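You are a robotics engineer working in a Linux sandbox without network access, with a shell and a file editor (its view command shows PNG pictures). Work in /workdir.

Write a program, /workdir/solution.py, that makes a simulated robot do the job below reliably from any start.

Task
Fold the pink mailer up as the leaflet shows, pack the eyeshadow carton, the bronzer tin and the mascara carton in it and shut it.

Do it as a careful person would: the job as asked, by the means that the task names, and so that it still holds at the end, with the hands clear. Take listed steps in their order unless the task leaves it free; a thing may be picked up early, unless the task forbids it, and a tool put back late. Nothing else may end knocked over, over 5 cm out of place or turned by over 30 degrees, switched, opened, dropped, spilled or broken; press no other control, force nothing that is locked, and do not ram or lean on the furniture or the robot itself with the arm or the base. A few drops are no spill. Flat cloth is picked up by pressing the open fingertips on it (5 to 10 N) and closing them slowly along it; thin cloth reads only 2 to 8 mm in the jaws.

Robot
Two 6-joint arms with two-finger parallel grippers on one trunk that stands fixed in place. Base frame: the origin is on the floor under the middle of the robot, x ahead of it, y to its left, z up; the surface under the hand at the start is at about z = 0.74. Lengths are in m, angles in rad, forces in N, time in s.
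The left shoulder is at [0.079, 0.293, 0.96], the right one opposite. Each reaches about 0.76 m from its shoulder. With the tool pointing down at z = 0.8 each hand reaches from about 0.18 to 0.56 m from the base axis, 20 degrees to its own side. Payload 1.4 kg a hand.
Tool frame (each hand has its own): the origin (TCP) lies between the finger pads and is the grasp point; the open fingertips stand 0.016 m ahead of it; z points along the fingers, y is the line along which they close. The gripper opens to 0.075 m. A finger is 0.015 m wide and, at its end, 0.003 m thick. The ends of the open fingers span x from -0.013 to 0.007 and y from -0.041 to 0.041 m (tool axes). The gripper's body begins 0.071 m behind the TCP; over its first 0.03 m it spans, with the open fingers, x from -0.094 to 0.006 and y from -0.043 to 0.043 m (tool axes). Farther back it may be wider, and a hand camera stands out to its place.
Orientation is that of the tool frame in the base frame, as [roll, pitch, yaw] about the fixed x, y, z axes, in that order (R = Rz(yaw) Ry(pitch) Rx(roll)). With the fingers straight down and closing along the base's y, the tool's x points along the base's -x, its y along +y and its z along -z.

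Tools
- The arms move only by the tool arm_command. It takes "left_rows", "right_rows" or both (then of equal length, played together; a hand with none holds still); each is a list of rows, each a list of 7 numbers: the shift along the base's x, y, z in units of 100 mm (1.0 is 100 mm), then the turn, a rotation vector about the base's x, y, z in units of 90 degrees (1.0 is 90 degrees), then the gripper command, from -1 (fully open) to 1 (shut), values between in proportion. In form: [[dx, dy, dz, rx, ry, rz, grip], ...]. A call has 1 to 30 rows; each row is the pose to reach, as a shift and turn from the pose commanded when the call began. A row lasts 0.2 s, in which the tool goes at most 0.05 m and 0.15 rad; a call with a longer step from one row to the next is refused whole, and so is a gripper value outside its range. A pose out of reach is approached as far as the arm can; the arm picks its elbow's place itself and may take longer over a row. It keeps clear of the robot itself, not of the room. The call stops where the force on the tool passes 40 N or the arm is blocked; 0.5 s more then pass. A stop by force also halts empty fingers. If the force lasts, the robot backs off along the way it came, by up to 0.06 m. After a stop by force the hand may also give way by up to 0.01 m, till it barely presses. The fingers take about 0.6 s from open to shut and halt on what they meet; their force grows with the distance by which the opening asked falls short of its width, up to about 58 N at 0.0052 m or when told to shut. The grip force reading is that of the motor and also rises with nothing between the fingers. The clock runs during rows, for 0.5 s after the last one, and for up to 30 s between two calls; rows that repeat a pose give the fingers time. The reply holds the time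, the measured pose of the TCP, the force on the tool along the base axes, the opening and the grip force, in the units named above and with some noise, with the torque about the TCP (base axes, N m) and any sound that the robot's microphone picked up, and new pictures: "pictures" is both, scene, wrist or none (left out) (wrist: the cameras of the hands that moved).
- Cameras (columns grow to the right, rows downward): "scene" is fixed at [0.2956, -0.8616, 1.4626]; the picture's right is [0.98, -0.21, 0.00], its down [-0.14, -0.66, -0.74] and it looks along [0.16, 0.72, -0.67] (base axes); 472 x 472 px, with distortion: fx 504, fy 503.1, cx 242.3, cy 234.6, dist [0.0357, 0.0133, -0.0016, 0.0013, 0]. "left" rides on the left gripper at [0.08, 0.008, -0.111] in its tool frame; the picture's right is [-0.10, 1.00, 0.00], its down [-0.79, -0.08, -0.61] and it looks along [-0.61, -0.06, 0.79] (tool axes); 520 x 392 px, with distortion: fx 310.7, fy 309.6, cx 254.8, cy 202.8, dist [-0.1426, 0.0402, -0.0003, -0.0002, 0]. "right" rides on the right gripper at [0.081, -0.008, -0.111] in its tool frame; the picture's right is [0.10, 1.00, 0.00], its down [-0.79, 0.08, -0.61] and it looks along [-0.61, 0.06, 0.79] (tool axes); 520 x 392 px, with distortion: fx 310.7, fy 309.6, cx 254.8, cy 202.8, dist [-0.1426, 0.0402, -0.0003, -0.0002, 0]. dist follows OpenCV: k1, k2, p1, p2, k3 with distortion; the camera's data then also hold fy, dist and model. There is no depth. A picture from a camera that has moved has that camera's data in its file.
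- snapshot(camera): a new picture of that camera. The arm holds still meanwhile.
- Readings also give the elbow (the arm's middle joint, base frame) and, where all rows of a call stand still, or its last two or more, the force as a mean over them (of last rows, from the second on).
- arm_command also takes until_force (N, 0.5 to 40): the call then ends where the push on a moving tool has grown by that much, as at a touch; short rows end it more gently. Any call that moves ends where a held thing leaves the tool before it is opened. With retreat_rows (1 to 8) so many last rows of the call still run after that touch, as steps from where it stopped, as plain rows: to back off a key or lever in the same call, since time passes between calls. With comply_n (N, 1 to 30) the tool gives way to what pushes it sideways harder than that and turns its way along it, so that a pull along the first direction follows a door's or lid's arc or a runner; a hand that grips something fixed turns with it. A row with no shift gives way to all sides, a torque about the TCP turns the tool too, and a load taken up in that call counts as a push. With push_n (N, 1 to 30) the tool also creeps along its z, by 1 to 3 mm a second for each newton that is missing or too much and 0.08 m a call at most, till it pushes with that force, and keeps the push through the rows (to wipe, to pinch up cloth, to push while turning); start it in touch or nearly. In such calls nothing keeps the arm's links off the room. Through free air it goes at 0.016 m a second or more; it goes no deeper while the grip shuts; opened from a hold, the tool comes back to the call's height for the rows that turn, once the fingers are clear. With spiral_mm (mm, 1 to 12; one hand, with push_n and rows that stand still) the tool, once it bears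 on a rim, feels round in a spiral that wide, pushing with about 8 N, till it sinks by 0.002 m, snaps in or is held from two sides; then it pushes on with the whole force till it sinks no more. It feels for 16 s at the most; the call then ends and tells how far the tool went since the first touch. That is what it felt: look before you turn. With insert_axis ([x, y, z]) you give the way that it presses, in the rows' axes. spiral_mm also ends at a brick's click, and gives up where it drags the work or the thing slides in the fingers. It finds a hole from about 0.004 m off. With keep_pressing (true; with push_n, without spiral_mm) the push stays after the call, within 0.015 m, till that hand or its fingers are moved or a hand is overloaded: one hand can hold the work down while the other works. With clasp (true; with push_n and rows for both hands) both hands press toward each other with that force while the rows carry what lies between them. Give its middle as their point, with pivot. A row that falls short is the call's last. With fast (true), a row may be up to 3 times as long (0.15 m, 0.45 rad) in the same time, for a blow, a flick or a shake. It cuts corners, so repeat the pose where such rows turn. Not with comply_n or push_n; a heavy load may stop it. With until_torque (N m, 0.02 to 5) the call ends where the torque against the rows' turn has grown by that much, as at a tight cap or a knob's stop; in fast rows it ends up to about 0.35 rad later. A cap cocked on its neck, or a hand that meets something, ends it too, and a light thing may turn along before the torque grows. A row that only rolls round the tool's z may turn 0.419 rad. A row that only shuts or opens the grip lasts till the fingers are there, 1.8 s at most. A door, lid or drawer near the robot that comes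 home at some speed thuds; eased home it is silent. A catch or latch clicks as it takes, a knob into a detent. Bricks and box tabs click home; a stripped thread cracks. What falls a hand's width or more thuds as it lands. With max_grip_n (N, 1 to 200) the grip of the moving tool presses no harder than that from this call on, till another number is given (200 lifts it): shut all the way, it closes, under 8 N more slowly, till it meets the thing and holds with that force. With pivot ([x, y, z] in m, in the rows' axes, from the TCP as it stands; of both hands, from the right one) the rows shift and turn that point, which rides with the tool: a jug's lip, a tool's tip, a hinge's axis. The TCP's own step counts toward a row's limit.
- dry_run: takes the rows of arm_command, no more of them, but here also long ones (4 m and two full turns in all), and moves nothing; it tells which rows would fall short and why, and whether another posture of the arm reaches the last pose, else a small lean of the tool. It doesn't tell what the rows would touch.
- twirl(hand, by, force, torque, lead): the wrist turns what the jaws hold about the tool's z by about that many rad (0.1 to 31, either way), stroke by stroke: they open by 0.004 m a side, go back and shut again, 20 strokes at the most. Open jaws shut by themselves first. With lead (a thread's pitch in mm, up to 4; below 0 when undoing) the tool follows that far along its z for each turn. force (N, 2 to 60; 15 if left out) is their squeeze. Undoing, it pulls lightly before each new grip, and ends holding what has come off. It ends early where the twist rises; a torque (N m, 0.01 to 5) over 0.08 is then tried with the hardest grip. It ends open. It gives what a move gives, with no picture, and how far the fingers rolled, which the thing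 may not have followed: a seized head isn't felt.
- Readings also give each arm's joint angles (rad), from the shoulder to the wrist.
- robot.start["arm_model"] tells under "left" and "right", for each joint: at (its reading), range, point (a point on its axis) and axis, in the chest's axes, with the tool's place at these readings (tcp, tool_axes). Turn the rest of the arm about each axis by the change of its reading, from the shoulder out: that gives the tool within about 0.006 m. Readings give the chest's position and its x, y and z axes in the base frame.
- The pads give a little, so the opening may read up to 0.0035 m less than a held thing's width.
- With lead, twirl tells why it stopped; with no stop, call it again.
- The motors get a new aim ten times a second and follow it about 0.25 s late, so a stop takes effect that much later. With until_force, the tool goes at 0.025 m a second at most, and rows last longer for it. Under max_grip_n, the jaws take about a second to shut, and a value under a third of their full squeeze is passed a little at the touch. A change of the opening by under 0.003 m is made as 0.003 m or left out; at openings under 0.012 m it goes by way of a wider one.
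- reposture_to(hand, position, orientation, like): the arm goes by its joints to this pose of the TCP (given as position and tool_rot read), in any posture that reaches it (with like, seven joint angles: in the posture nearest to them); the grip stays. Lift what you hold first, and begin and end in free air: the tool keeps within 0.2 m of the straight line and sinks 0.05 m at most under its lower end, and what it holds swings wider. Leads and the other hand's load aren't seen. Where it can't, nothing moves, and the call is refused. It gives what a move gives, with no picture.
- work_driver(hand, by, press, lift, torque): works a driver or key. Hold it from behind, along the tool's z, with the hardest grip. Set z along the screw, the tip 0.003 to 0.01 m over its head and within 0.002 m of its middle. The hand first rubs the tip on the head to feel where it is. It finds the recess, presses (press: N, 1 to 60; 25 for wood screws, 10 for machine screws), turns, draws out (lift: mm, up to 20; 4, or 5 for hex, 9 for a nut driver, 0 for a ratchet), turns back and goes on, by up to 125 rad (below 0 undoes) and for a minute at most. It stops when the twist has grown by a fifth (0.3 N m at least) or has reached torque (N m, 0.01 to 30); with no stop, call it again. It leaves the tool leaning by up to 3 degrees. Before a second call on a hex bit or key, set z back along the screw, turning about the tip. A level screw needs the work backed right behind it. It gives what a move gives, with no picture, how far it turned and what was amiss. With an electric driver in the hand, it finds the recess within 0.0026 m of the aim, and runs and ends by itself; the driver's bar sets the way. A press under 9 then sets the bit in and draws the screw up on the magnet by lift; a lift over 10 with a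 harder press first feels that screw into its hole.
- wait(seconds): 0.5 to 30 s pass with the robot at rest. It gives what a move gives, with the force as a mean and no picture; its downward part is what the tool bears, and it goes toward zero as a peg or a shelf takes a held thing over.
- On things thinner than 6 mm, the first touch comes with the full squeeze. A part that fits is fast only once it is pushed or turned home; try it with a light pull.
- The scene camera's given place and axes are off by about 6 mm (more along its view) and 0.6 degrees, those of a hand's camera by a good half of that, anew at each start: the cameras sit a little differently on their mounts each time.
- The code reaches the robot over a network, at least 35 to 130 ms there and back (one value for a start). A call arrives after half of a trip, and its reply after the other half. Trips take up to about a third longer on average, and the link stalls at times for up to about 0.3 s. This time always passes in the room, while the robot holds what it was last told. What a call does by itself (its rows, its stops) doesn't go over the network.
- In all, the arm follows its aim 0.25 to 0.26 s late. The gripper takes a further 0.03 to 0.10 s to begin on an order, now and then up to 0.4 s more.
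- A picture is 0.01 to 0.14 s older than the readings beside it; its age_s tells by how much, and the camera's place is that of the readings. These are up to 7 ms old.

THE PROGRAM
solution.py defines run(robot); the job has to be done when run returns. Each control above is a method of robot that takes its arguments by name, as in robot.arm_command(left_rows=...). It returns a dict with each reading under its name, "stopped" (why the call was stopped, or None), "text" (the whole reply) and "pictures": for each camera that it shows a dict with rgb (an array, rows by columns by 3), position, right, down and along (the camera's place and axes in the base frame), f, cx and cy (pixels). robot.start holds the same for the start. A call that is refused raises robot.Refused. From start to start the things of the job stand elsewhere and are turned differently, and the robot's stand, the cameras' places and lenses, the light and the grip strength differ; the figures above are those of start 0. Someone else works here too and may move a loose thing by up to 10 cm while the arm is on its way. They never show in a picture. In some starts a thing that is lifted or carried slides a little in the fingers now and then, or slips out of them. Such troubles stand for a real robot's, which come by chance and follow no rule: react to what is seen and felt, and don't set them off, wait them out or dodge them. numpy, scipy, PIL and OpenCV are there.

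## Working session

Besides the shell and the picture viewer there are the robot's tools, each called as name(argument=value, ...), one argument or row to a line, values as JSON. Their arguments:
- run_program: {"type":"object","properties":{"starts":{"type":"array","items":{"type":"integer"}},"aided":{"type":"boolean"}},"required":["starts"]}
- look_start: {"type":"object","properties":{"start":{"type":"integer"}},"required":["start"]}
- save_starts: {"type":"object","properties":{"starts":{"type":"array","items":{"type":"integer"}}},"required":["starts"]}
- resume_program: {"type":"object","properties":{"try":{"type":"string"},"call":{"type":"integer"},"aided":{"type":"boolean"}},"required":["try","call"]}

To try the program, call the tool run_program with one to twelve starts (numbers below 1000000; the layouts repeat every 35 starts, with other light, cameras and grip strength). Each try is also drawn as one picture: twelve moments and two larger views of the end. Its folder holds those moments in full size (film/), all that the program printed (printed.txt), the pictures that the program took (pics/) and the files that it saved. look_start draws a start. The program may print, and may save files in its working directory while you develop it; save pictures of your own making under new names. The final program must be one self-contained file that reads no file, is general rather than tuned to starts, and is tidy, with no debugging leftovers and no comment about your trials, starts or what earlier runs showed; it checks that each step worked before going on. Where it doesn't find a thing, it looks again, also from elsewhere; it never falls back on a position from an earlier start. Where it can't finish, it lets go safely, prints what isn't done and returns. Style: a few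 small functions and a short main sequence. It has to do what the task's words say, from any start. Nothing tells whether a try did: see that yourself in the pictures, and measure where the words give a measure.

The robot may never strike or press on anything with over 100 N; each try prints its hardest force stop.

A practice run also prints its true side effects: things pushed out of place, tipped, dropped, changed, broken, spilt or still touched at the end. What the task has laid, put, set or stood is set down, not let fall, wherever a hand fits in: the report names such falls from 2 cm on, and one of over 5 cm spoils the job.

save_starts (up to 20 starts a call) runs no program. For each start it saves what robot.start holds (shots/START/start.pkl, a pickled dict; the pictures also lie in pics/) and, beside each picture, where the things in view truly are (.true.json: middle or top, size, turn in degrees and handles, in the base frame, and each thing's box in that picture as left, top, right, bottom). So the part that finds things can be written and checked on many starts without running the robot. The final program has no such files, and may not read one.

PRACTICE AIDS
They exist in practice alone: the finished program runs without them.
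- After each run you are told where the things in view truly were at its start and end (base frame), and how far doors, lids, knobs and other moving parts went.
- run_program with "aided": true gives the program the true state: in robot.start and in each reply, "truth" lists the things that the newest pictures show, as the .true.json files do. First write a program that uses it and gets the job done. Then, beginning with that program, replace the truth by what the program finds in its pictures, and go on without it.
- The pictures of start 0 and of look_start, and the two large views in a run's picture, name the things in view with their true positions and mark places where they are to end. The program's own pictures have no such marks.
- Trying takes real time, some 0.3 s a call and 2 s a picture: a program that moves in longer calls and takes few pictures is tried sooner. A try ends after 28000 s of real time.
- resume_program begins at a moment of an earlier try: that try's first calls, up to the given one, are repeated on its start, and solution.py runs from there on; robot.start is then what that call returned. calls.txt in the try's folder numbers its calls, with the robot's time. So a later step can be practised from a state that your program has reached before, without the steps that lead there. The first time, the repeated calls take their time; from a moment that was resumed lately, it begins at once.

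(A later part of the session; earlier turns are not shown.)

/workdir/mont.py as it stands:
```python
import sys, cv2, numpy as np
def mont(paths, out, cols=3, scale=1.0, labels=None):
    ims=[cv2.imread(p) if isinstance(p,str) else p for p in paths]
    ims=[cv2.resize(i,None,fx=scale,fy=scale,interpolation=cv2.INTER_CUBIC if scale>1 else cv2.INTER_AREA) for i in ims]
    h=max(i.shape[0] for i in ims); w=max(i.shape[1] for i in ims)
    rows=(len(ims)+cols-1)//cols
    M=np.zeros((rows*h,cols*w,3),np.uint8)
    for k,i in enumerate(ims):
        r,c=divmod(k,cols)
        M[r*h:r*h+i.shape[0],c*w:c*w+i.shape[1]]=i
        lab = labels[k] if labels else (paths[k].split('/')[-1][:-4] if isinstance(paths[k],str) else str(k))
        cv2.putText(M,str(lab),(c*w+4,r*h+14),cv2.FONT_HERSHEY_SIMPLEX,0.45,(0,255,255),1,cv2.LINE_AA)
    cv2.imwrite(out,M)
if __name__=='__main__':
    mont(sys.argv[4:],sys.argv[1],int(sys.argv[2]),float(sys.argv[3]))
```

View /workdir/tmp/b.png

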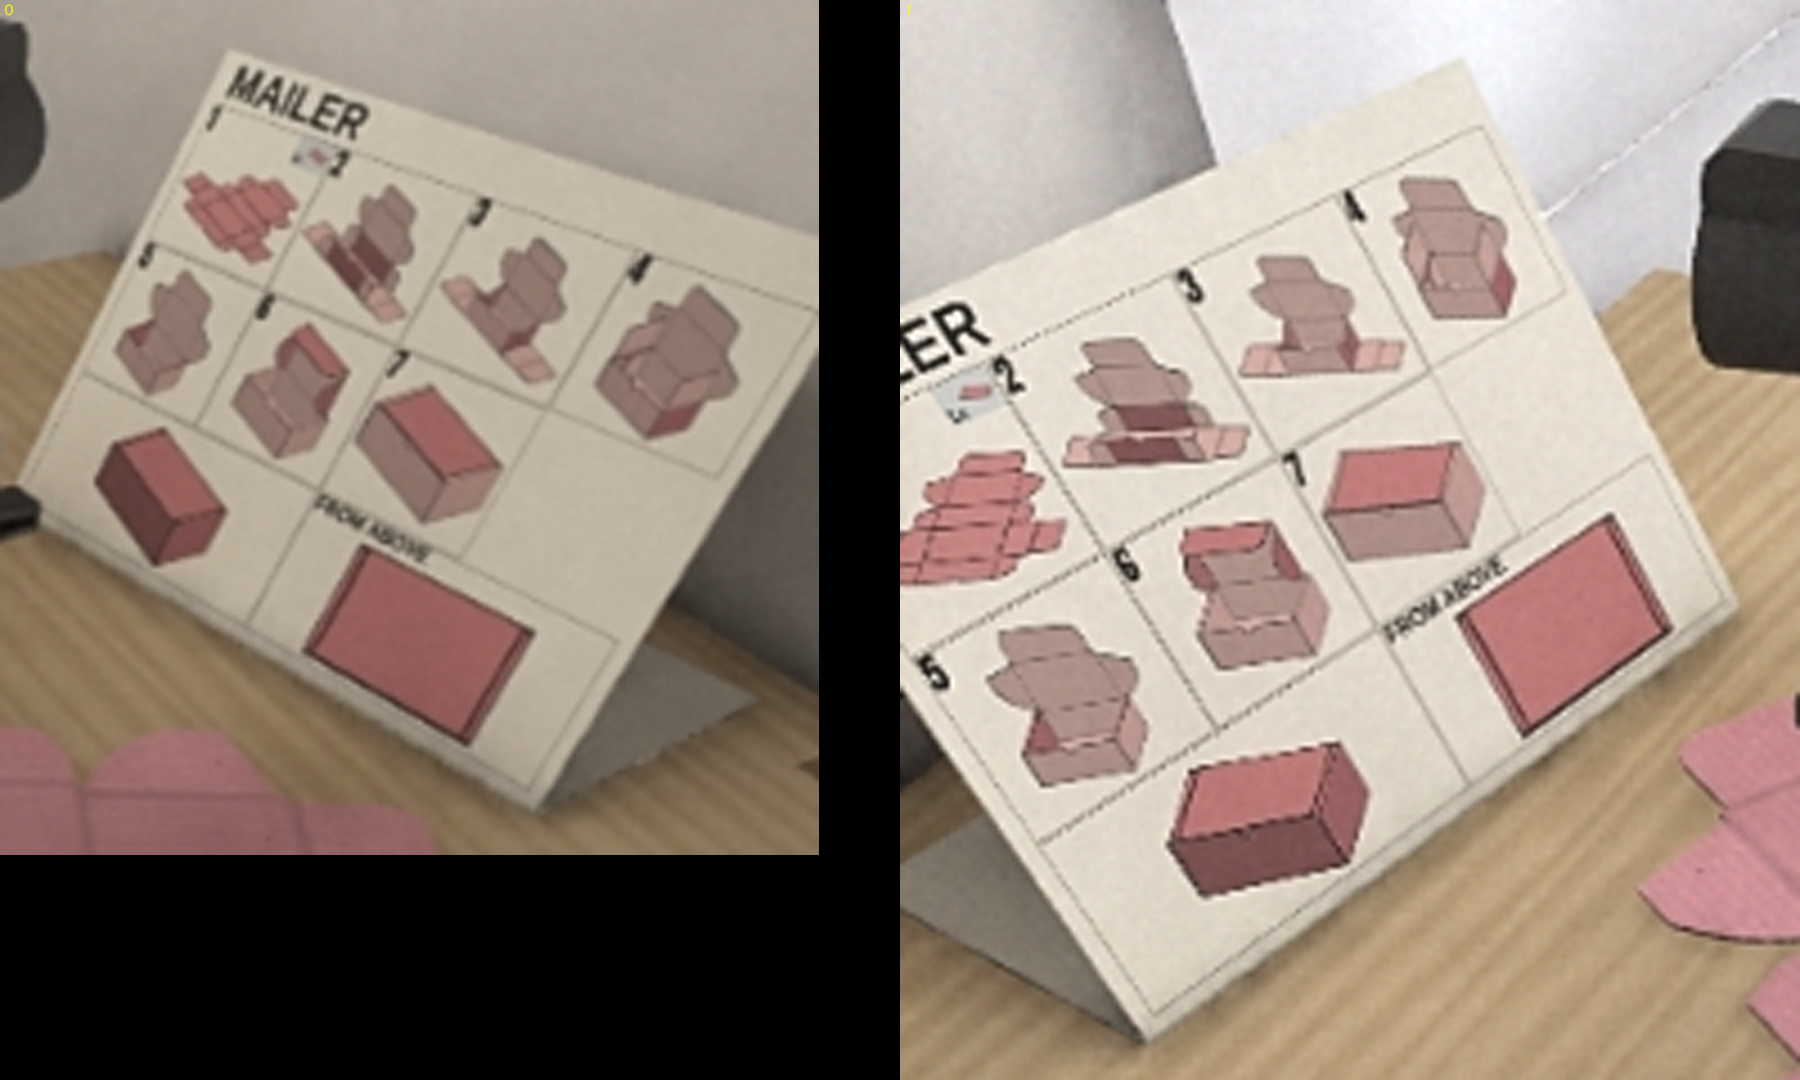

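```bash
cd /workdir
cat > kin.py <<'EOF'
import numpy as np, pickle
from scipy.spatial.transform import Rotation as Rot
class Kin:
    def __init__(s, model, chest=(0,0,0.96)):
        keep=[0,1,3,4,5,6]
        s.at=np.array(model['at'])[keep]; s.rng=np.array(model['range'])[keep]
        s.pt=np.array(model['point'])[keep]+chest; s.ax=np.array(model['axis'])[keep]
        s.ax/=np.linalg.norm(s.ax,axis=1)[:,None]
        s.tcp=np.array(model['tcp'])+chest
        s.R0=Rot.from_matrix(np.array(model['tool_axes']).T).as_matrix()
    def fk(s,q,full=False):
        R=np.eye(3); t=np.zeros(3); P=[];A=[]
        for k in range(6):
            P.append(R@s.pt[k]+t); A.append(R@s.ax[k])
            Rk=Rot.from_rotvec(s.ax[k]*(q[k]-s.at[k])).as_matrix()
            t=t+R@(s.pt[k]-Rk@s.pt[k]); R=R@Rk
        p=R@s.tcp+t; Rt=R@s.R0
        return (p,Rt,np.array(P),np.array(A)) if full else (p,Rt)
    def ik(s,p,R,q=None,it=60):
        q=s.at.copy() if q is None else np.array(q,float)
        for _ in range(it):
            pp,RR,P,A=s.fk(q,True)
            e=np.r_[p-pp,0.2*Rot.from_matrix(R@RR.T).as_rotvec()]
            if np.abs(e).max()<1e-4: break
            J=np.vstack([np.cross(A,pp-P).T,0.2*A.T])
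            dq=J.T@np.linalg.solve(J@J.T+1e-4*np.eye(6),e)
            dq*=min(1,0.4/np.abs(dq).max())
            q=np.clip(q+dq,s.rng[:,0],s.rng[:,1])
        return q,np.linalg.norm(e)
def load(i):
    s=pickle.load(open(f'/workdir/shots/{i}/start.pkl','rb'))
    return s,{h:Kin(s['arm_model'][h]) for h in ('left','right')}
if __name__=='__main__':
    for i in range(0,35,4):
        s,K=load(i)
        print(i,s['arm_model']['left']['point'][0],s['arm_model']['right']['point'][0],s['chest position'],s['left_position'],s['right_position'],s['left_tool_rot'])
    s,K=load(0)
    k=K['right']
    p,R,P,A=k.fk(np.array([0,0,np.pi/2,np.pi/2,np.pi/2,0]),True); print(p,R.round(2),P.round(4),A.round(2))
EOF
python3 kin.py
cat > lib0.py <<'EOF'
import numpy as np, cv2, pickle
from scipy.spatial.transform import Rotation as Rot
def Rz(d): return Rot.from_euler('z',d,degrees=True).as_matrix()
def Ry(d): return Rot.from_euler('y',d,degrees=True).as_matrix()
def Rx(d): return Rot.from_euler('x',d,degrees=True).as_matrix()
DOWN=np.diag([-1.,1.,-1.])
def tool(yaw=0,pitch=0,roll=0):
    "pitch>0: fingers point forward (along yaw heading)"
    return Rz(yaw)@Ry(-pitch)@DOWN@Rz(roll)
class Bot:
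    def __init__(s,robot):
        s.r=robot; s.last=robot.start; s.cmd={}; s.grip={}
        for h in ('left','right'):
            s.cmd[h]=s.pose(h); s.grip[h]=1-2*s.last[h+'_width']/0.075
            s.grip[h]=float(np.clip(s.grip[h],-1,1))
    def pose(s,h):
        return np.array(s.last[h+'_position']),Rot.from_euler('xyz',s.last[h+'_tool_rot']).as_matrix()
    def go(s,left=None,right=None,step=0.03,astep=0.12,pictures='none',**kw):
        "each: list of (p,R,grip) waypoints, None keeps"
        W={h:w if isinstance(w,list) else [w] for h,w in (('left',left),('right',right)) if w is not None}
        nseg=max(len(w) for w in W.values())
        cur={h:(s.cmd[h][0],s.cmd[h][1],s.grip[h]) for h in W}; rows={h:[] for h in W}
        for k in range(nseg):
            tg={};n=1
            for h in W:
                w=W[h][min(k,len(W[h])-1)]
                tg[h]=tuple(cur[h][i] if w[i] is None else w[i] for i in range(3))
                n=max(n,int(np.ceil(np.linalg.norm(np.array(tg[h][0])-cur[h][0])/step)),int(np.ceil(Rot.from_matrix(tg[h][1]@cur[h][1].T).magnitude()/astep)))
            for h in W:
                rv=Rot.from_matrix(tg[h][1]@cur[h][1].T).as_rotvec()
                for i in range(1,n+1):
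                    f=i/n
                    rows[h].append((cur[h][0]+f*(np.array(tg[h][0])-cur[h][0]),Rot.from_rotvec(rv*f).as_matrix()@cur[h][1],tg[h][2]))
                cur[h]=(np.array(tg[h][0],float),tg[h][1],tg[h][2])
        N=len(next(iter(rows.values())))
        for a in range(0,N,30):
            args={}
            for h in W:
                p0,R0=s.cmd[h]
                args[h+'_rows']=[[*map(float,(p-p0)*10),*map(float,Rot.from_matrix(R@R0.T).as_rotvec()/(np.pi/2)),float(g)] for p,R,g in rows[h][a:a+30]]
            s.last=s.r.arm_command(**args,pictures=pictures if a+30>=N else 'none',**kw)
            for h in W:
                p,R,g=rows[h][a:a+30][-1]; s.cmd[h]=(p,R); s.grip[h]=g
            if s.last['stopped']:
                print('STOP',s.last['stopped'])
                for h in W: s.cmd[h]=s.pose(h)
                break
        return s.last
    def err(s,h):
        p,R=s.pose(h); return ((p-s.cmd[h][0])*1000).round(1),np.degrees(Rot.from_matrix(R@s.cmd[h][1].T).as_rotvec()).round(1)
EOF
cat > exp.py <<'EOF'
def run(robot):
    b=Bot(robot)
    print(robot.start.get('truth'))
    import os; print(os.getcwd())
    # right looks at blank, left looks at leaflet
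    r=b.go(left=([0.42,0.12,1.05],tool(-8,35),-1),right=([0.36,-0.12,0.95],tool(10,-5),1),pictures='both')
    print(r['text']); print(b.err('left'),b.err('right'))
    r=b.go(left=([0.55,0.10,0.98],tool(-8,25),-1),right=([0.45,-0.08,0.88],tool(10,-20),1),pictures='both')
    print(r['text']); print(b.err('left'),b.err('right'))
    # left looks at right gripper
    b.go(left=([0.35,0.2,0.98],tool(0,0),-1),right=([0.36,-0.12,0.9],tool(0,0),-1))
    for yaw,g in ((0,-1),(0,1),(45,1),(90,1),(90,-1),(135,-1)):
        r=b.go(left=([0.36,0.12,0.90],tool(-90,45),-1),right=([0.36,-0.10,0.90],tool(yaw,0),g))
        robot.wait(seconds=1)
        robot.snapshot(camera='left')
        print(b.err('left'),b.err('right'))
    print(robot.dry_run(left_rows=[[3,0,0,0,0,0,1]]))
EOF
cat lib0.py exp.py > solution.py
```

```text
0 [0.06, 0.3, -0.0409] [0.06, -0.3, -0.0409] [-0.0001, -0.0, 0.96] [0.3538, 0.1706, 0.954] [0.309, -0.1251, 0.9919] [-3.131, -0.002, 3.138]
4 [0.06, 0.3, -0.0409] [0.06, -0.3, -0.0409] [0.0001, 0.0, 0.9598] [0.3271, 0.3363, 0.9754] [0.2737, -0.0094, 0.9534] [3.142, 0.004, 3.131]
8 [0.06, 0.3, -0.0409] [0.06, -0.3, -0.0409] [-0.0, 0.0001, 0.9601] [0.3316, 0.2725, 0.9522] [0.2707, -0.0303, 0.9543] [3.129, 0.012, 3.14]
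12 [0.06, 0.3, -0.0409] [0.06, -0.3, -0.0409] [-0.0, -0.0, 0.9599] [0.2983, 0.2522, 0.9522] [0.2698, -0.0332, 0.954] [-3.138, -0.019, 3.14]
16 [0.06, 0.3, -0.0409] [0.06, -0.3, -0.0409] [0.0, -0.0, 0.9602] [0.294, 0.1621, 1.0041] [0.3038, -0.1362, 0.9912] [3.138, 0.009, 3.14]
20 [0.06, 0.3, -0.0409] [0.06, -0.3, -0.0409] [0.0, 0.0001, 0.9599] [0.2919, 0.3246, 0.9519] [0.2704, -0.0263, 0.9768] [-3.136, 0.009, 3.13]
24 [0.06, 0.3, -0.0409] [0.06, -0.3, -0.0409] [0.0, -0.0001, 0.9602] [0.317, 0.105, 0.9549] [0.3053, -0.1336, 0.9818] [-3.128, 0.009, 3.138]
28 [0.06, 0.3, -0.0409] [0.06, -0.3, -0.0409] [0.0001, 0.0, 0.96] [0.2323, 0.4957, 1.0064] [0.2671, -0.0526, 0.9887] [3.126, 0.002, -3.138]
32 [0.06, 0.3, -0.0409] [0.06, -0.3, -0.0409] [-0.0001, 0.0, 0.96] [0.3113, 0.1166, 0.9544] [0.2851, -0.1731, 0.9965] [-3.131, 0.0, 3.138]
[ 0.28103289 -0.30003939  1.04368055] [[-1. -0.  0.]
 [-0.  1.  0.]
 [-0.  0. -1.]] [[ 0.06   -0.3     0.9191]
 [ 0.08   -0.3     0.96  ]
 [ 0.08   -0.2999  1.2241]
 [ 0.325  -0.3     1.284 ]
 [ 0.3645 -0.3001  1.21  ]
 [ 0.325  -0.3     1.1747]] [[ 0.  0.  1.]
 [ 0.  1.  0.]
 [ 0.  1. -0.]
 [ 0.  1. -0.]
 [-1.  0. -0.]
 [ 0.  0. -1.]]
```

run_program(
  starts=[11],
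  aided=true,
)

```text
start 11: the program ran to its end; ended at 29 s after 22 calls; force stops 0; side effects: none; picture: runs/003_start11/film.png
truly, at the start (base frame, m): pink mailer middle [0.401, -0.114, 0.741], turned -86.0 degrees; eyeshadow carton middle [0.44, 0.213, 0.748], turned -69.0 degrees; pink mailer inside top [0.405, -0.114, 0.743], turned -86.0 degrees; bronzer tin middle [0.569, 0.196, 0.748], turned 148.0 degrees; mascara carton middle [0.445, -0.45, 0.749], turned -27.0 degrees; pink mailer front wall middle [0.309, -0.121, 0.741], turned to -0.0 degrees (shut 90.0, open 0.0); pink mailer right front ear middle [0.32, -0.241, 0.741], turned to -0.0 degrees (shut 90.0, open 0.0); pink mailer left front ear middle [0.301, -0.002, 0.741], turned to -0.0 degrees (shut 90.0, open 0.0); pink mailer right outer wall middle [0.411, -0.248, 0.741], turned to -0.0 degrees (shut 90.0, open 0.0); pink mailer right wall top middle [0.414, -0.287, 0.741], turned to 0.0 degrees (shut 90.0, open 0.0); pink mailer left outer wall middle [0.39, 0.019, 0.741], turned to -0.0 degrees (shut 90.0, open 0.0); pink mailer back wall middle [0.493, -0.107, 0.741], turned to -0.0 degrees (shut 90.0, open 0.0); pink mailer right inner wall middle [0.417, -0.325, 0.741], turned to 0.0 degrees (shut 90.0, open 0.0); pink mailer right back ear middle [0.501, -0.227, 0.741], turned to 0.0 degrees (shut 90.0, open 0.0); pink mailer left wall top middle [0.387, 0.058, 0.741], turned to 0.0 degrees (shut 90.0, open 0.0); pink mailer left back ear middle [0.482, 0.013, 0.741], turned to 0.0 degrees (shut 90.0, open 0.0)
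truly, at the end (base frame, m): pink mailer middle [0.401, -0.114, 0.741], turned -86.0 degrees; eyeshadow carton middle [0.44, 0.213, 0.748], turned -69.0 degrees; pink mailer inside top [0.405, -0.114, 0.743], turned -86.0 degrees; bronzer tin middle [0.569, 0.196, 0.748], turned 148.0 degrees; mascara carton middle [0.445, -0.45, 0.749], turned -27.0 degrees; pink mailer front wall middle [0.309, -0.121, 0.741], turned to -0.0 degrees (shut 90.0, open 0.0); pink mailer right front ear middle [0.32, -0.241, 0.741], turned to -0.0 degrees (shut 90.0, open 0.0); pink mailer left inner wall middle [0.384, 0.096, 0.741], turned to 0.0 degrees (shut 90.0, open 0.0); pink mailer left front ear middle [0.301, -0.002, 0.741], turned to -0.0 degrees (shut 90.0, open 0.0); pink mailer left wall top middle [0.387, 0.058, 0.741], turned to 0.0 degrees (shut 90.0, open 0.0); pink mailer right outer wall middle [0.411, -0.248, 0.741], turned to -0.0 degrees (shut 90.0, open 0.0); pink mailer left outer wall middle [0.39, 0.019, 0.741], turned to -0.0 degrees (shut 90.0, open 0.0); pink mailer back wall middle [0.493, -0.107, 0.741], turned to -0.0 degrees (shut 90.0, open 0.0); pink mailer right wall top middle [0.414, -0.287, 0.741], turned to 0.0 degrees (shut 90.0, open 0.0); pink mailer right back ear middle [0.501, -0.227, 0.741], turned to 0.0 degrees (shut 90.0, open 0.0); pink mailer left back ear middle [0.482, 0.013, 0.741], turned to 0.0 degrees (shut 90.0, open 0.0)
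truly, parts that move: pink mailer front wall turns from 90 (shut) to 0 (open) degrees: -0 at the start, -0 to -0 on the way, -0 at the end; pink mailer right front ear turns from 90 (shut) to 0 (open) degrees: -0 at the start, -0 to -0 on the way, -0 at the end; pink mailer left front ear turns from 90 (shut) to 0 (open) degrees: -0 at the start, -0 to -0 on the way, -0 at the end; pink mailer right outer wall turns from 90 (shut) to 0 (open) degrees: -0 at the start, -0 to -0 on the way, -0 at the end; pink mailer right wall top turns from 90 (shut) to 0 (open) degrees: 0 at the start, 0 to 0 on the way, 0 at the end; pink mailer left outer wall turns from 90 (shut) to 0 (open) degrees: -0 at the start, -0 to -0 on the way, -0 at the end; pink mailer back wall turns from 90 (shut) to 0 (open) degrees: -0 at the start, -0 to -0 on the way, -0 at the end; pink mailer right inner wall turns from 90 (shut) to 0 (open) degrees: 0 at the start, 0 to 0 on the way, 0 at the end
0.054, 0.054, 0.016], 'yaw': 148.0, 'tilt': 0, 'foot_top_z': [0.74, 0.756]}, {'name': 'mascara carton', 'centre': [0.445, -0.45, 0.749], 'size': [0.125, 0.02, 0.019], 'yaw': -27.0, 'tilt': 0, 'foot_top_z': [0.74, 0.759]}, {'name': 'pink mailer front wall', 'centre': [0.309, -0.121, 0.741], 'moves': 'turns', 'axis': [-0.08, 1.0, 0.0], 'pivot': [0.345, -0.119, 0.741], 'now': -0.0, 'shut_open': [90.0, 0.0]}, {'name': 'pink mailer right front ear', 'centre': [0.32, -0.241, 0.741], 'handles': [[0.325, -0.26, 0.741]], 'moves': 'turns', 'axis': [-1.0, -0.08, 0.0], 'pivot': [0.316, -0.216, 0.741], 'now': -0.0, 'shut_open': [90.0, 0.0]}, {'name': 'pink mailer left inner wall', 'centre': [0.384, 0.096, 0.741], 'handles': [[0.382, 0.123, 0.741]], 'moves': 'turns', 'axis': [1.0, 0.08, 0.0], 'pivot': [0.387, 0.061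, 0.741], 'now': 0.0, 'shut_open': [90.0, 0.0]}, {'name': 'pink mailer left front ear', 'centre': [0.301, -0.002, 0.741], 'handles': [[0.303, 0.018, 0.741]], 'moves': 'turns', 'axis': [1.0, 0.08, 0.0], 'pivot': [0.301, -0.027, 0.741], 'now': -0.0, 'shut_open': [90.0, 0.0]}, {'name': 'pink mailer left wall top', 'centre': [0.387, 0.058, 0.741], 'moves': 'turns', 'axis': [1.0, 0.08, 0.0], 'pivot': [0.388, 0.055, 0.741], 'now': 0.0, 'shut_open': [90.0, 0.0]}, {'name': 'pink mailer right outer wall', 'centre': [0.411, -0.248, 0.741], 'moves': 'turns', 'axis': [-1.0, -0.08, 0.0], 'pivot': [0.409, -0.212, 0.741], 'now': -0.0, 'shut_open': [90.0, 0.0]}, {'name': 'pink mailer left outer wall', 'centre': [0.39, 0.019, 0.741], 'moves': 'turns', 'axis': [1.0, 0.08, 0.0], 'pivot': [0.393, -0.016, 0.741], 'now': -0.0, 'shut_open': [90.0, 0.0]}, {'name': 'pink mailer back wall', 'centre': [0.493, -0.107, 0.741], 'moves': 'turns', 'axis': [0.08, -1.0, 0.0], 'pivot': [0.457, -0.11, 0.741], 'now': -0.0, 'shut_open': [90.0, 0.0]}, {'name': 'pink mailer right wall top', 'centre': [0.414, -0.287, 0.741], 'moves': 'turns', 'axis': [-1.0, -0.08, 0.0], 'pivot': [0.414, -0.283, 0.741], 'now': 0.0, 'shut_open': [90.0, 0.0]}, {'name': 'pink mailer right back ear', 'centre': [0.501, -0.227, 0.741], 'handles': [[0.498, -0.246, 0.741]], 'moves': 'turns', 'axis': [-1.0, -0.08, 0.0], 'pivot': [0.501, -0.202, 0.741], 'now': 0.0, 'shut_open': [90.0, 0.0]}, {'name': 'pink mailer left back ear', 'centre': [0.482, 0.013, 0.741], 'handles': [[0.476, 0.032, 0.741]], 'moves': 'turns', 'axis': [1.0, 0.08, 0.0], 'pivot': [0.486, -0.012, 0.741], 'now': 0.0, 'shut_open': [90.0, 0.0]}], 'pictures': {}}
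```

```bash
cd /workdir; ls runs/003_start11 runs/003_start11/*/; cat runs/003_start11/calls.txt | cut -c1-200 | head -30; sed -n 2,45p runs/003_start11/printed.txt | cut -c1-300; tail -n 1 runs/003_start11/printed.txt | cut -c1-600; python3 mont.py tmp/a.png 3 1.2 runs/003_start11/pics/*_left.png runs/003_start11/pics/*_right.png
```

```text
runs/003_start11:
calls.txt
film
film.png
pics
printed.txt
solution.py

runs/003_start11/film/:
00_0s.png
01_3s.png
02_3s.png
03_4s.png
04_10s.png
05_10s.png
06_16s.png
07_16s.png
08_22s.png
09_27s.png
10_27s.png
11_29s.png

runs/003_start11/pics/:
000_left.json
000_left.png
000_right.json
000_right.png
000_scene.json
000_scene.png
001_left.json
001_left.png
001_right.json
001_right.png
001_scene.json
001_scene.png
002_left.json
002_left.png
002_right.json
002_right.png
002_scene.json
002_scene.png
007_left.json
007_left.png
010_left.json
010_left.png
014_left.json
014_left.png
018_left.json
018_left.png
021_left.json
021_left.png
025_left.json
025_left.png
1 3.0 s arm_command
2 4.0 s arm_command
3 6.2 s arm_command
4 9.8 s arm_command
5 11.4 s wait
6 11.5 s snapshot
7 12.7 s arm_command
8 14.3 s wait
9 14.4 s snapshot
10 16.4 s arm_command
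11 18.0 s wait
12 18.1 s snapshot
13 20.1 s arm_command
14 21.7 s wait
15 21.8 s snapshot
16 23.0 s arm_command
17 24.6 s wait
18 24.7 s snapshot
19 26.7 s arm_command
20 28.3 s wait
21 28.4 s snapshot
22 28.5 s dry_run
/workdir/runs/003_start11
time: 3.0
left_position: [0.4155, 0.1242, 1.0473]
left_tool_rot: [3.133, 0.592, 2.993]
left_force: [-5.6, 3.9, -5.2]
left_wrist_torque: [-0.02, 0.04, -0.05]
left_width: 0.075
left_grasp_force: 0.1
left_joint angles: [0.513, 0.145, 0.0, 1.461, 0.979, 1.778, 0.307]
left_elbow: [0.111, 0.2721, 1.221]
right_position: [0.3578, -0.1214, 0.9503]
right_tool_rot: [-3.14, -0.085, -2.978]
right_force: [-5.2, -2.3, -1.7]
right_wrist_torque: [-0.01, -0.06, -0.05]
right_width: 0.0
right_grasp_force: 37.7
right_joint angles: [0.487, 0.539, 0.0, 1.274, 1.41, 1.545, 0.323]
right_elbow: [0.198, -0.2269, 1.1861]
left joints allow a turn about the tool's z of: [2.443, -1.745]
right joints allow a turn about the tool's z of: [1.745, -2.443]
chest position: [-0.0001, 0.0, 0.9599]
chest axes: [[1.0, 0.0, 0.0], [0.0, 1.0, 0.0], [0.0, 0.0, 1.0]]
(array([-4.5,  4.2, -2.7]), array([ 0.6,  1. , -0.2])) (array([-2.2, -1.4,  0.3]), array([-0.1, -0.1, -0.6]))
time: 4.0
left_position: [0.4685, 0.1109, 1.0233]
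left_tool_rot: [-3.14, 0.545, 3.006]
left_force: [-8.4, 3.2, -4.8]
left_wrist_torque: [0.01, -0.1, 0.09]
left_width: 0.075
left_grasp_force: 0.1
left_joint angles: [0.468, 0.386, 0.0, 1.234, 1.002, 1.738, 0.286]
left_elbow: [0.1661, 0.246, 1.2051]
right_position: [0.388, -0.1061, 0.9275]
right_tool_rot: [-3.14, -0.155, -2.97]
right_force: [-8.8, -3.6, -2.6]
right_wrist_torque: [-0.01, -0.03, -0.01]
right_width: 0.0
right_grasp_force: 37.1
right_joint angles: [0.48, 0.78, 0.0, 0.988, 1.522, 1.525, 0.305]
right_elbow: [0.2429, -0.205, 1.1481]
right hand out of reach, approached as far as the arm can: row 2 (row 2: joint 4 at its end (1 is at the shoulder); short by 0.01 m and 0.017 rad)
left joints allow a turn about the tool's z of: [2.443, -1.745]
right joints allow a turn about the tool's z of: [1.745, -2.443]
chest position: [-0.0001, 0.0, 0.9599]
{'stopped': None, 'text': 'left hand would fall short: row 1 (row 1: joint 4 at its end (1 is at the shoulder); short by 0.014 m and 0.0 rad; no clear posture reaches the last pose from here; it does with the tool turned by [0.192, -0.122, 0.14] rad about the base axes)', 'left hand would fall short': 'row 1 (row 1: joint 4 at its end (1 is at the shoulder); short by 0.014 m and 0.0 rad; no clear posture reaches the last pose from here; it does with the tool turned by [0.192, -0.122, 0.14] rad about the base axes)', 'truth': [{'name': 'pink mailer', 'centre': [0.401, -0.114, 0.741], 'size': [0
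```

View /workdir/tmp/a.png

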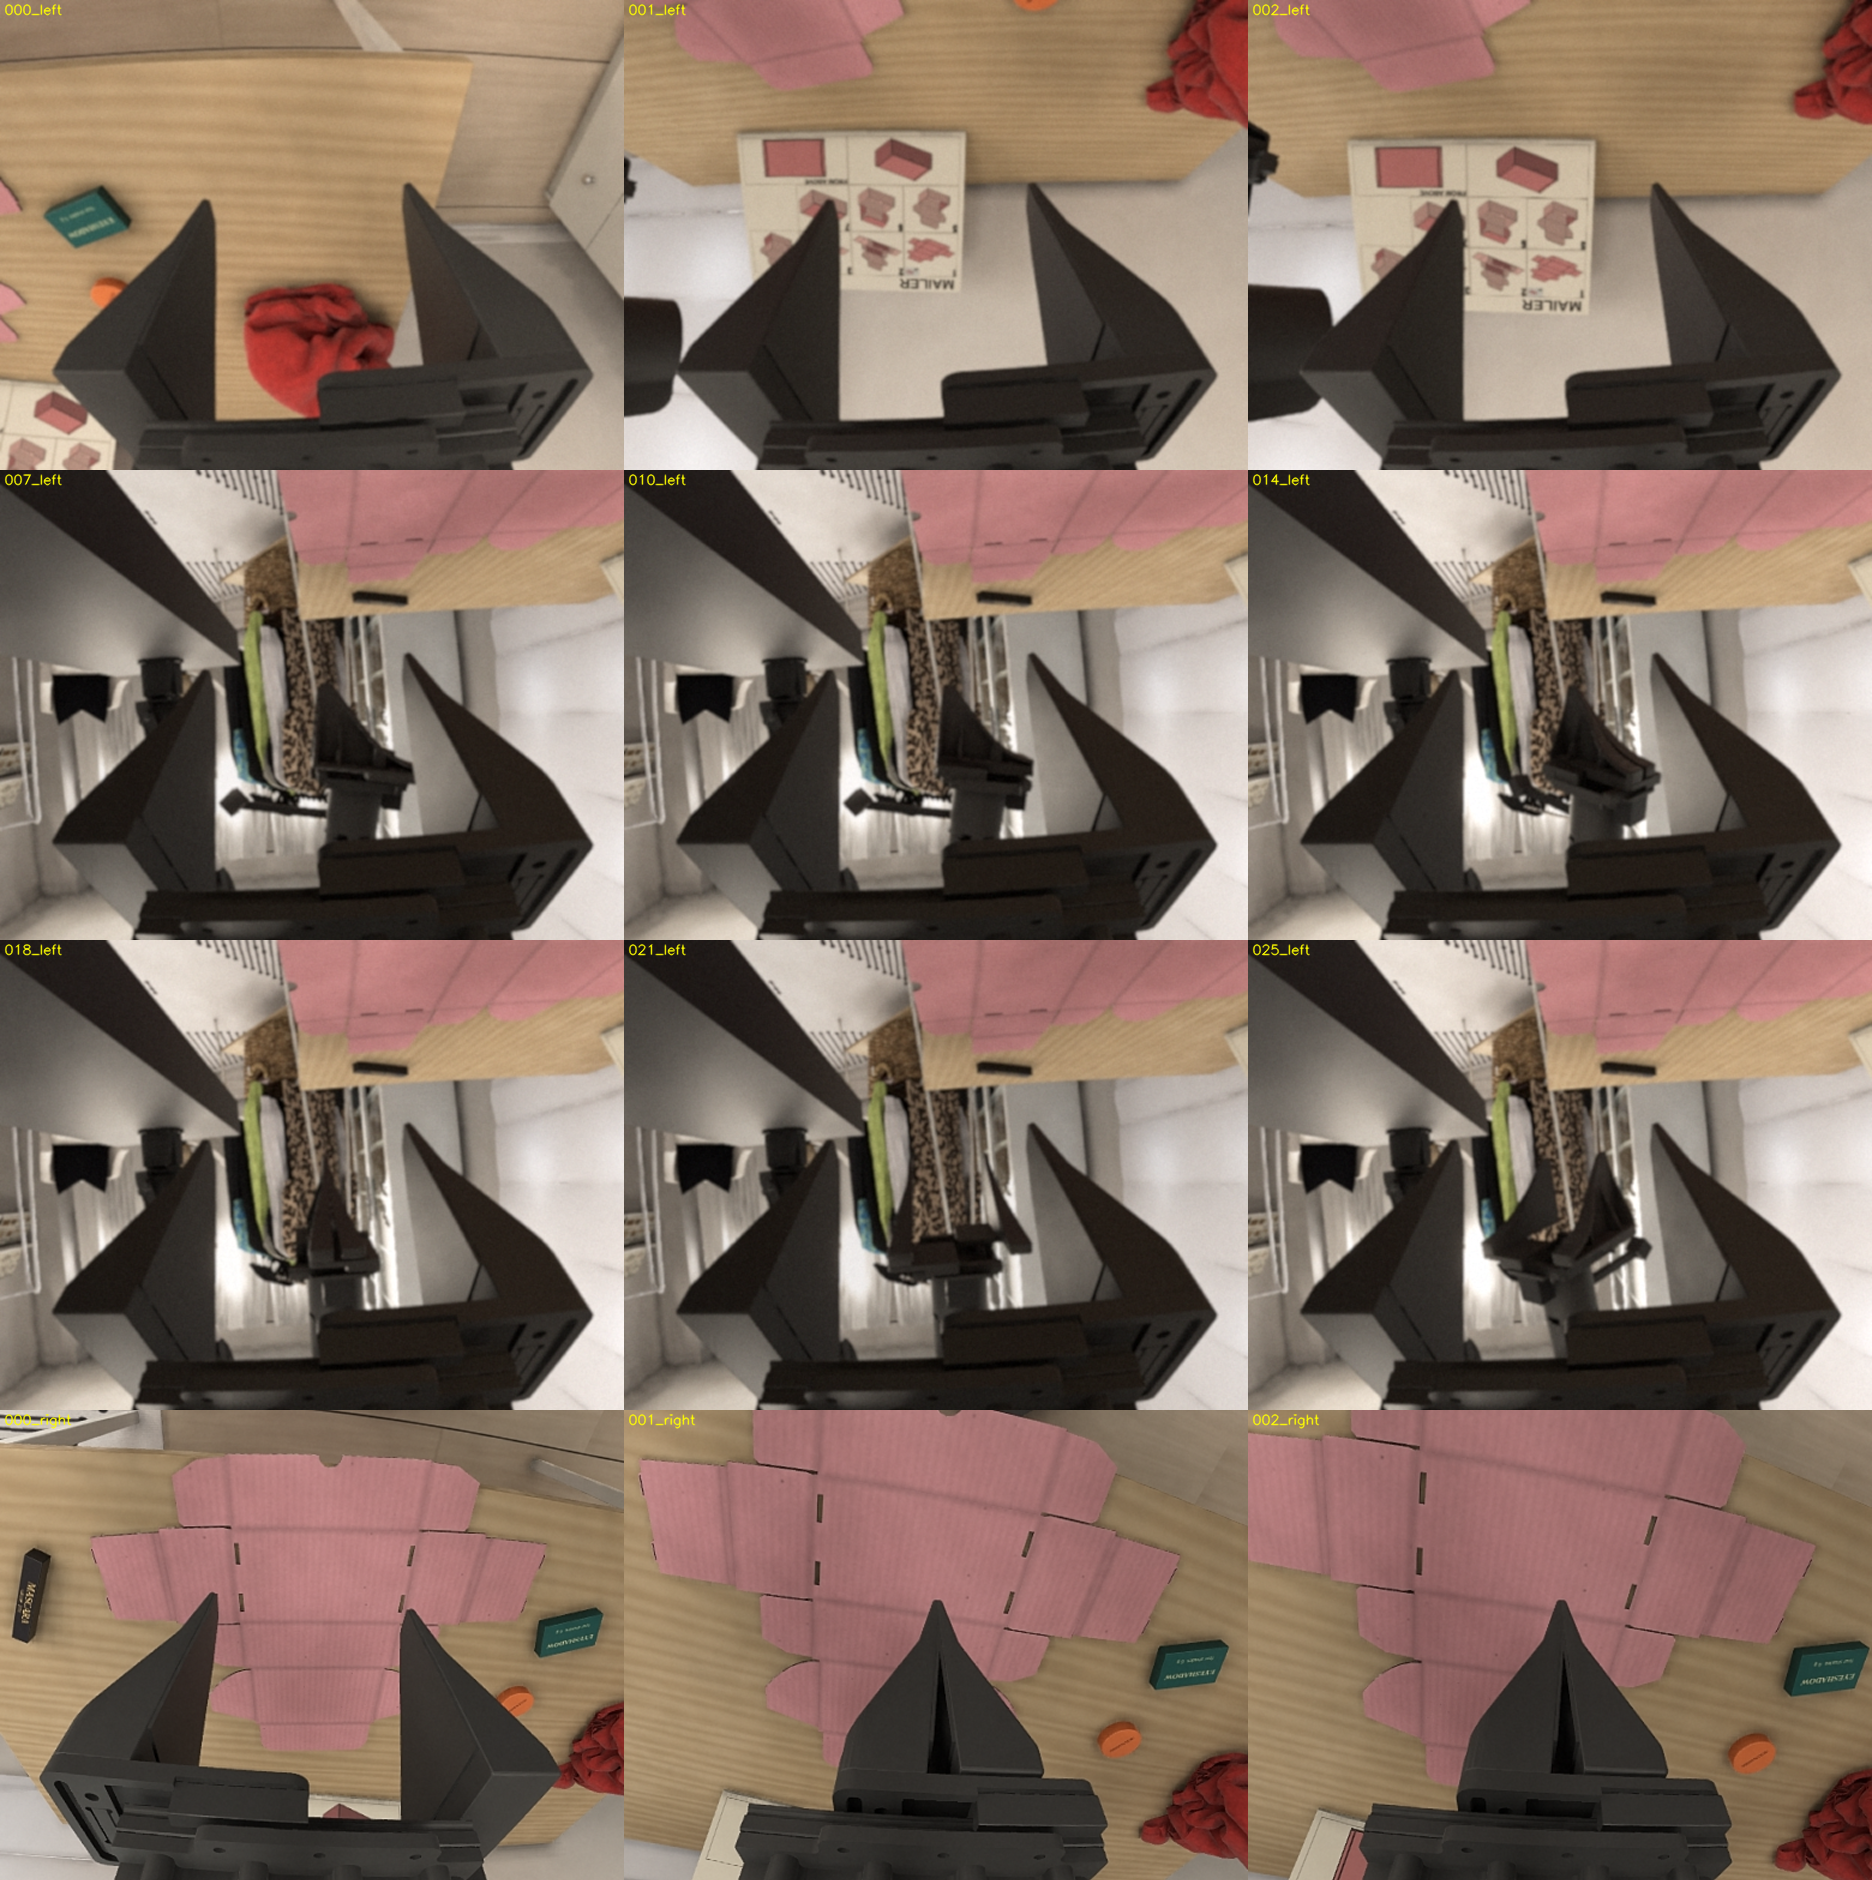

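```bash
cd /workdir; cat > geo.py <<'EOF'
import json,pickle,numpy as np,collections
def truth(i):
    T={}
    for c in ['scene','left','right']:
        for t in json.load(open(f'/workdir/shots/{i}/pics/000_{c}.true.json'))['things']:
            T[t['name']]=t
    return T
if __name__=='__main__':
    acc=collections.defaultdict(list)
    for i in range(35):
        T=truth(i); m=T['pink mailer']; c=np.array(m['centre']); a=np.radians(m['yaw'])
        R=np.array([[np.cos(a),np.sin(a),0],[-np.sin(a),np.cos(a),0],[0,0,1]])
        for n,t in T.items():
            if 'pivot' in t:
                acc[n+' piv'].append(R@(np.array(t['pivot'])-c)); acc[n+' cen'].append(R@(np.array(t['centre'])-c))
                if 'handles' in t: acc[n+' han'].append(R@(np.array(t['handles'][0])-c))
    for k in sorted(acc): print(k[12:],len(acc[k]),(np.mean(acc[k],0)*1000).round(1))
EOF
python3 geo.py
cat > rect.py <<'EOF'
import cv2,json,numpy as np
im=cv2.imread('runs/003_start11/pics/001_right.png'); c=json.load(open('runs/003_start11/pics/001_right.json'))
cv2.imwrite('tmp/a.png',cv2.resize(im,None,fx=3,fy=3,interpolation=cv2.INTER_CUBIC))
print(c)
EOF
python3 rect.py
```

```text
back wall cen 29 [-0.  92.2  0. ]
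back wall piv 29 [-0.1 56.4  0. ]
front wall cen 34 [  0.2 -91.7   0. ]
front wall piv 34 [  0.2 -56.5   0. ]
left back ear cen 18 [-120.2   90.4    0. ]
left back ear han 18 [-139.4   86.5    0. ]
left back ear piv 18 [-94.9  92.7   0. ]
left front ear cen 32 [-119.9  -90.8    0. ]
left front ear han 32 [-139.2  -87.     0. ]
left front ear piv 32 [-94.6 -92.8   0. ]
left inner wall cen 25 [-2.11e+02 -2.00e-01  0.00e+00]
left inner wall han 25 [-238.3   -0.3    0. ]
left inner wall piv 25 [-176.    -0.3    0. ]
left lid wing cen 6 [-113.1  182.2    0. ]
left lid wing han 6 [-140.5  192.7    0. ]
left lid wing piv 6 [-86.8 181.    0. ]
left outer wall cen 34 [-133.9   -0.2    0. ]
left outer wall piv 34 [-98.2  -0.1   0. ]
left wall top cen 33 [-172.7   -0.2    0. ]
left wall top piv 33 [-169.2   -0.2    0. ]
lid cen 5 [1.000e-01 1.825e+02 0.000e+00]
lid piv 5 [  0.3 127.4   0. ]
right back ear cen 30 [120.1  90.8   0. ]
right back ear han 30 [139.4  87.    0. ]
right back ear piv 30 [94.8 92.9  0. ]
right front ear cen 35 [120.4 -90.4   0. ]
right front ear han 35 [139.6 -86.6   0. ]
right front ear piv 35 [ 95.2 -92.6   0. ]
right inner wall cen 29 [211.1   0.3   0. ]
right inner wall han 29 [238.6   0.4   0. ]
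right inner wall piv 29 [176.2   0.3   0. ]
right lid wing cen 7 [113.6 182.3   0. ]
right lid wing han 7 [141.1 192.8   0. ]
right lid wing piv 7 [ 86.8 180.9   0. ]
right outer wall cen 35 [134.1   0.2   0. ]
right outer wall piv 35 [98.4  0.2  0. ]
right wall top cen 33 [172.9   0.2   0. ]
right wall top piv 33 [169.6   0.3   0. ]
{'position': [0.2891, -0.1414, 1.0678], 'right': [-0.2586, 0.9659, 0.0081], 'down': [0.8128, 0.213, 0.5423], 'along': [0.5221, 0.1469, -0.8402], 'f': 310.7, 'cx': 254.8, 'cy': 202.8, 'fy': 309.6, 'dist': [-0.1426, 0.0402, -0.0003, -0.0002, 0], 'model': 'radial', 'age_s': 0.104}
```

View /workdir/tmp/a.png

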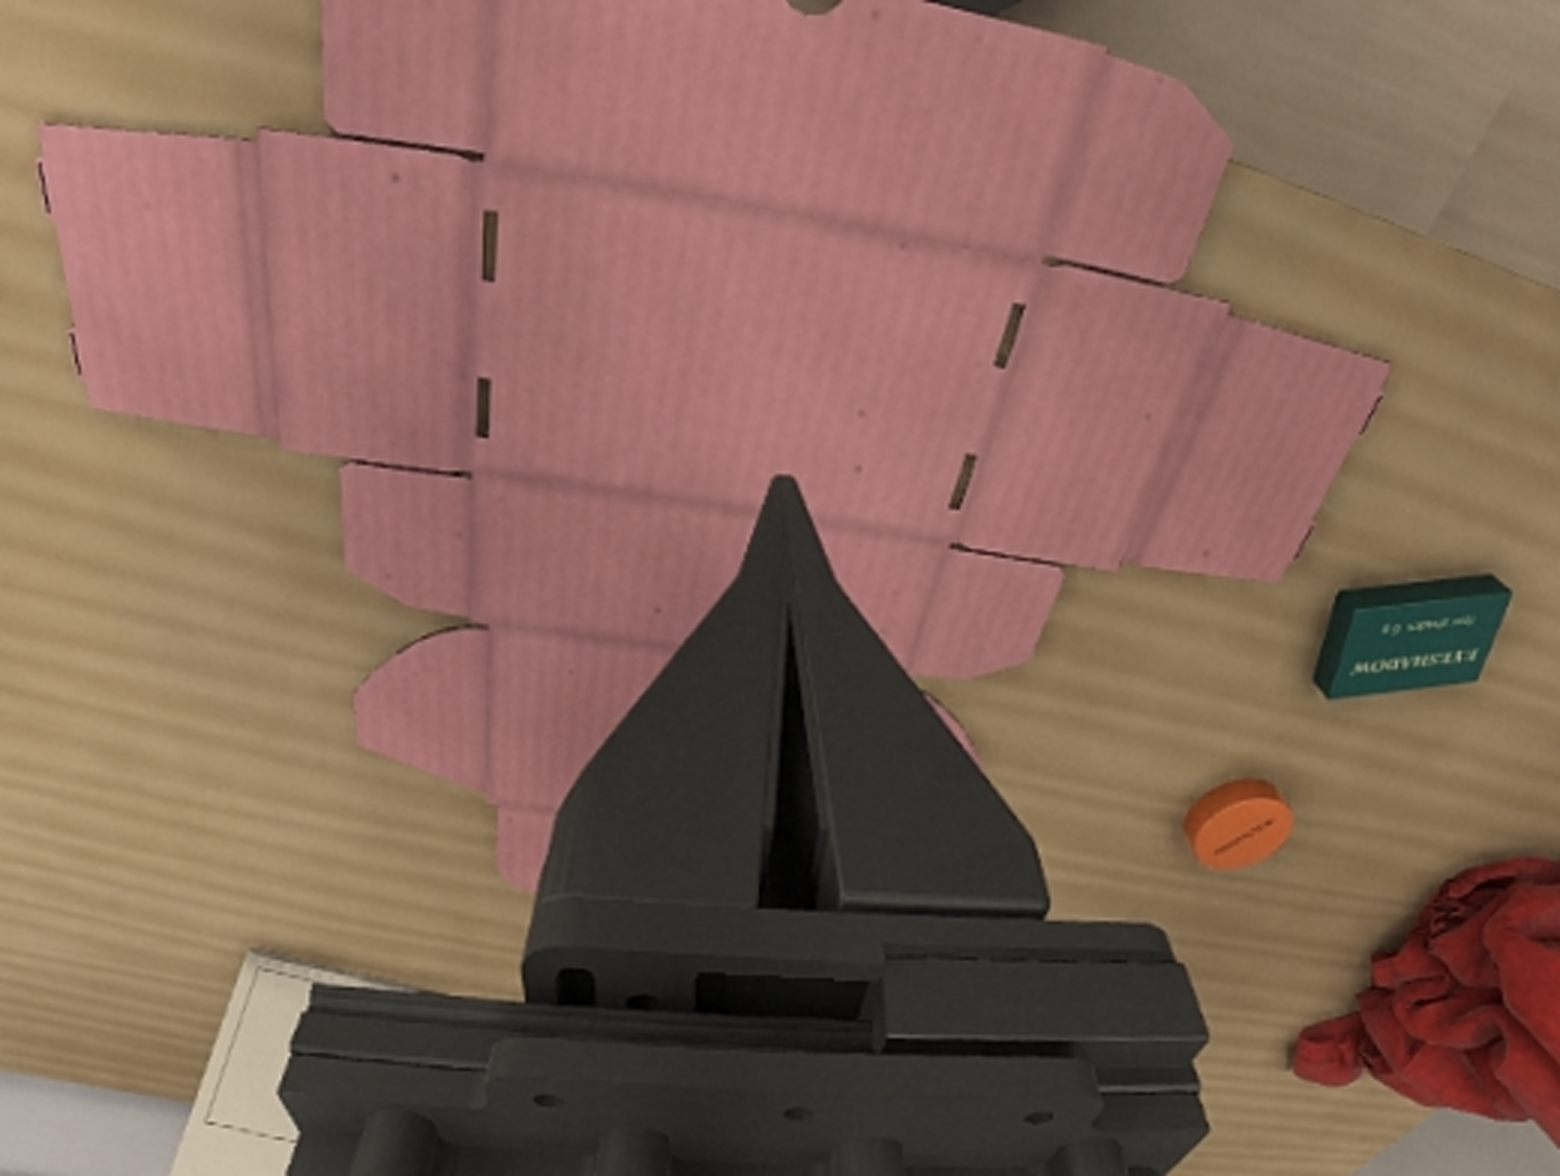

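```bash
cd /workdir; cat > rect.py <<'EOF'
import cv2,json,numpy as np
from scipy.spatial.transform import Rotation as Rot
def KD(c): return np.array([[c['f'],0,c['cx']],[0,c['fy'],c['cy']],[0,0,1.]]),np.array(c['dist'],float)
def rectify(im,K,D,rv,tv,s=3,x0=-260,x1=260,y0=-140,y1=320):
    X,Y=np.meshgrid(np.arange(x0,x1,1/s),np.arange(y1,y0,-1/s))
    P=np.stack([X,Y,0*X],-1).reshape(-1,3)
    uv=cv2.projectPoints(P,rv,tv,K,D)[0].reshape(*X.shape,2).astype(np.float32)
    return cv2.remap(im,uv[...,0],uv[...,1],cv2.INTER_CUBIC)
if __name__=='__main__':
    im=cv2.imread('runs/003_start11/pics/001_right.png'); c=json.load(open('runs/003_start11/pics/001_right.json'))
    K,D=KD(c)
    uv=(np.array([(259,129),(281,450),(1229,303),(1120,569),(483,158),(470,475),(1043,260),(950,546)],float)+.5)/3-.5
    P=np.array([(169.4,-56.5),(169.4,56.5),(-169.4,-56.5),(-169.4,56.5),(95,-56.5),(95,56.5),(-95,-56.5),(-95,56.5)]); P=np.c_[P,np.zeros(8)]
    ok,rv,tv=cv2.solvePnP(P,uv,K,D)
    print((cv2.projectPoints(P,rv,tv,K,D)[0][:,0]-uv).round(1))
    R=cv2.Rodrigues(rv)[0]; C=-R.T@tv[:,0]
    Rm=Rot.from_euler('z',-85.6,degrees=True).as_matrix()
    print('true cam',Rm@C/1000+[0.401,-0.114,0.7415],c['position'])
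    Rc=np.array([c['right'],c['down'],c['along']]).T
    print(np.degrees(Rot.from_matrix(Rm@R.T@Rc.T).as_rotvec()))
    out=rectify(im,K,D,rv,tv)
    for x in range(-260,261,20):
        cv2.line(out,((x+260)*3,0),((x+260)*3,1400),(255,255,0) if x%100==0 else (160,160,160),1); cv2.putText(out,str(x),((x+260)*3+2,12),0,0.4,(0,255,255))
    for y in range(-140,321,20):
        cv2.line(out,(0,(320-y)*3),(1600,(320-y)*3),(255,255,0) if y%100==0 else (160,160,160),1); cv2.putText(out,str(y),(2,(320-y)*3-2),0,0.4,(0,255,255))
    cv2.imwrite('tmp/a.png',out)
EOF
python3 rect.py
```

```text
[[-0.2  0.3]
 [-1.1 -0.8]
 [-0.   0.3]
 [ 0.5  0.2]
 [ 0.3  0.8]
 [ 0.3 -0.4]
 [-0.8  0.3]
 [ 1.1 -0.8]]
true cam [ 0.30404628 -0.14327653  1.06734368] [0.2891, -0.1414, 1.0678]
[ 1.33254504  1.28902606 -0.30368704]
```

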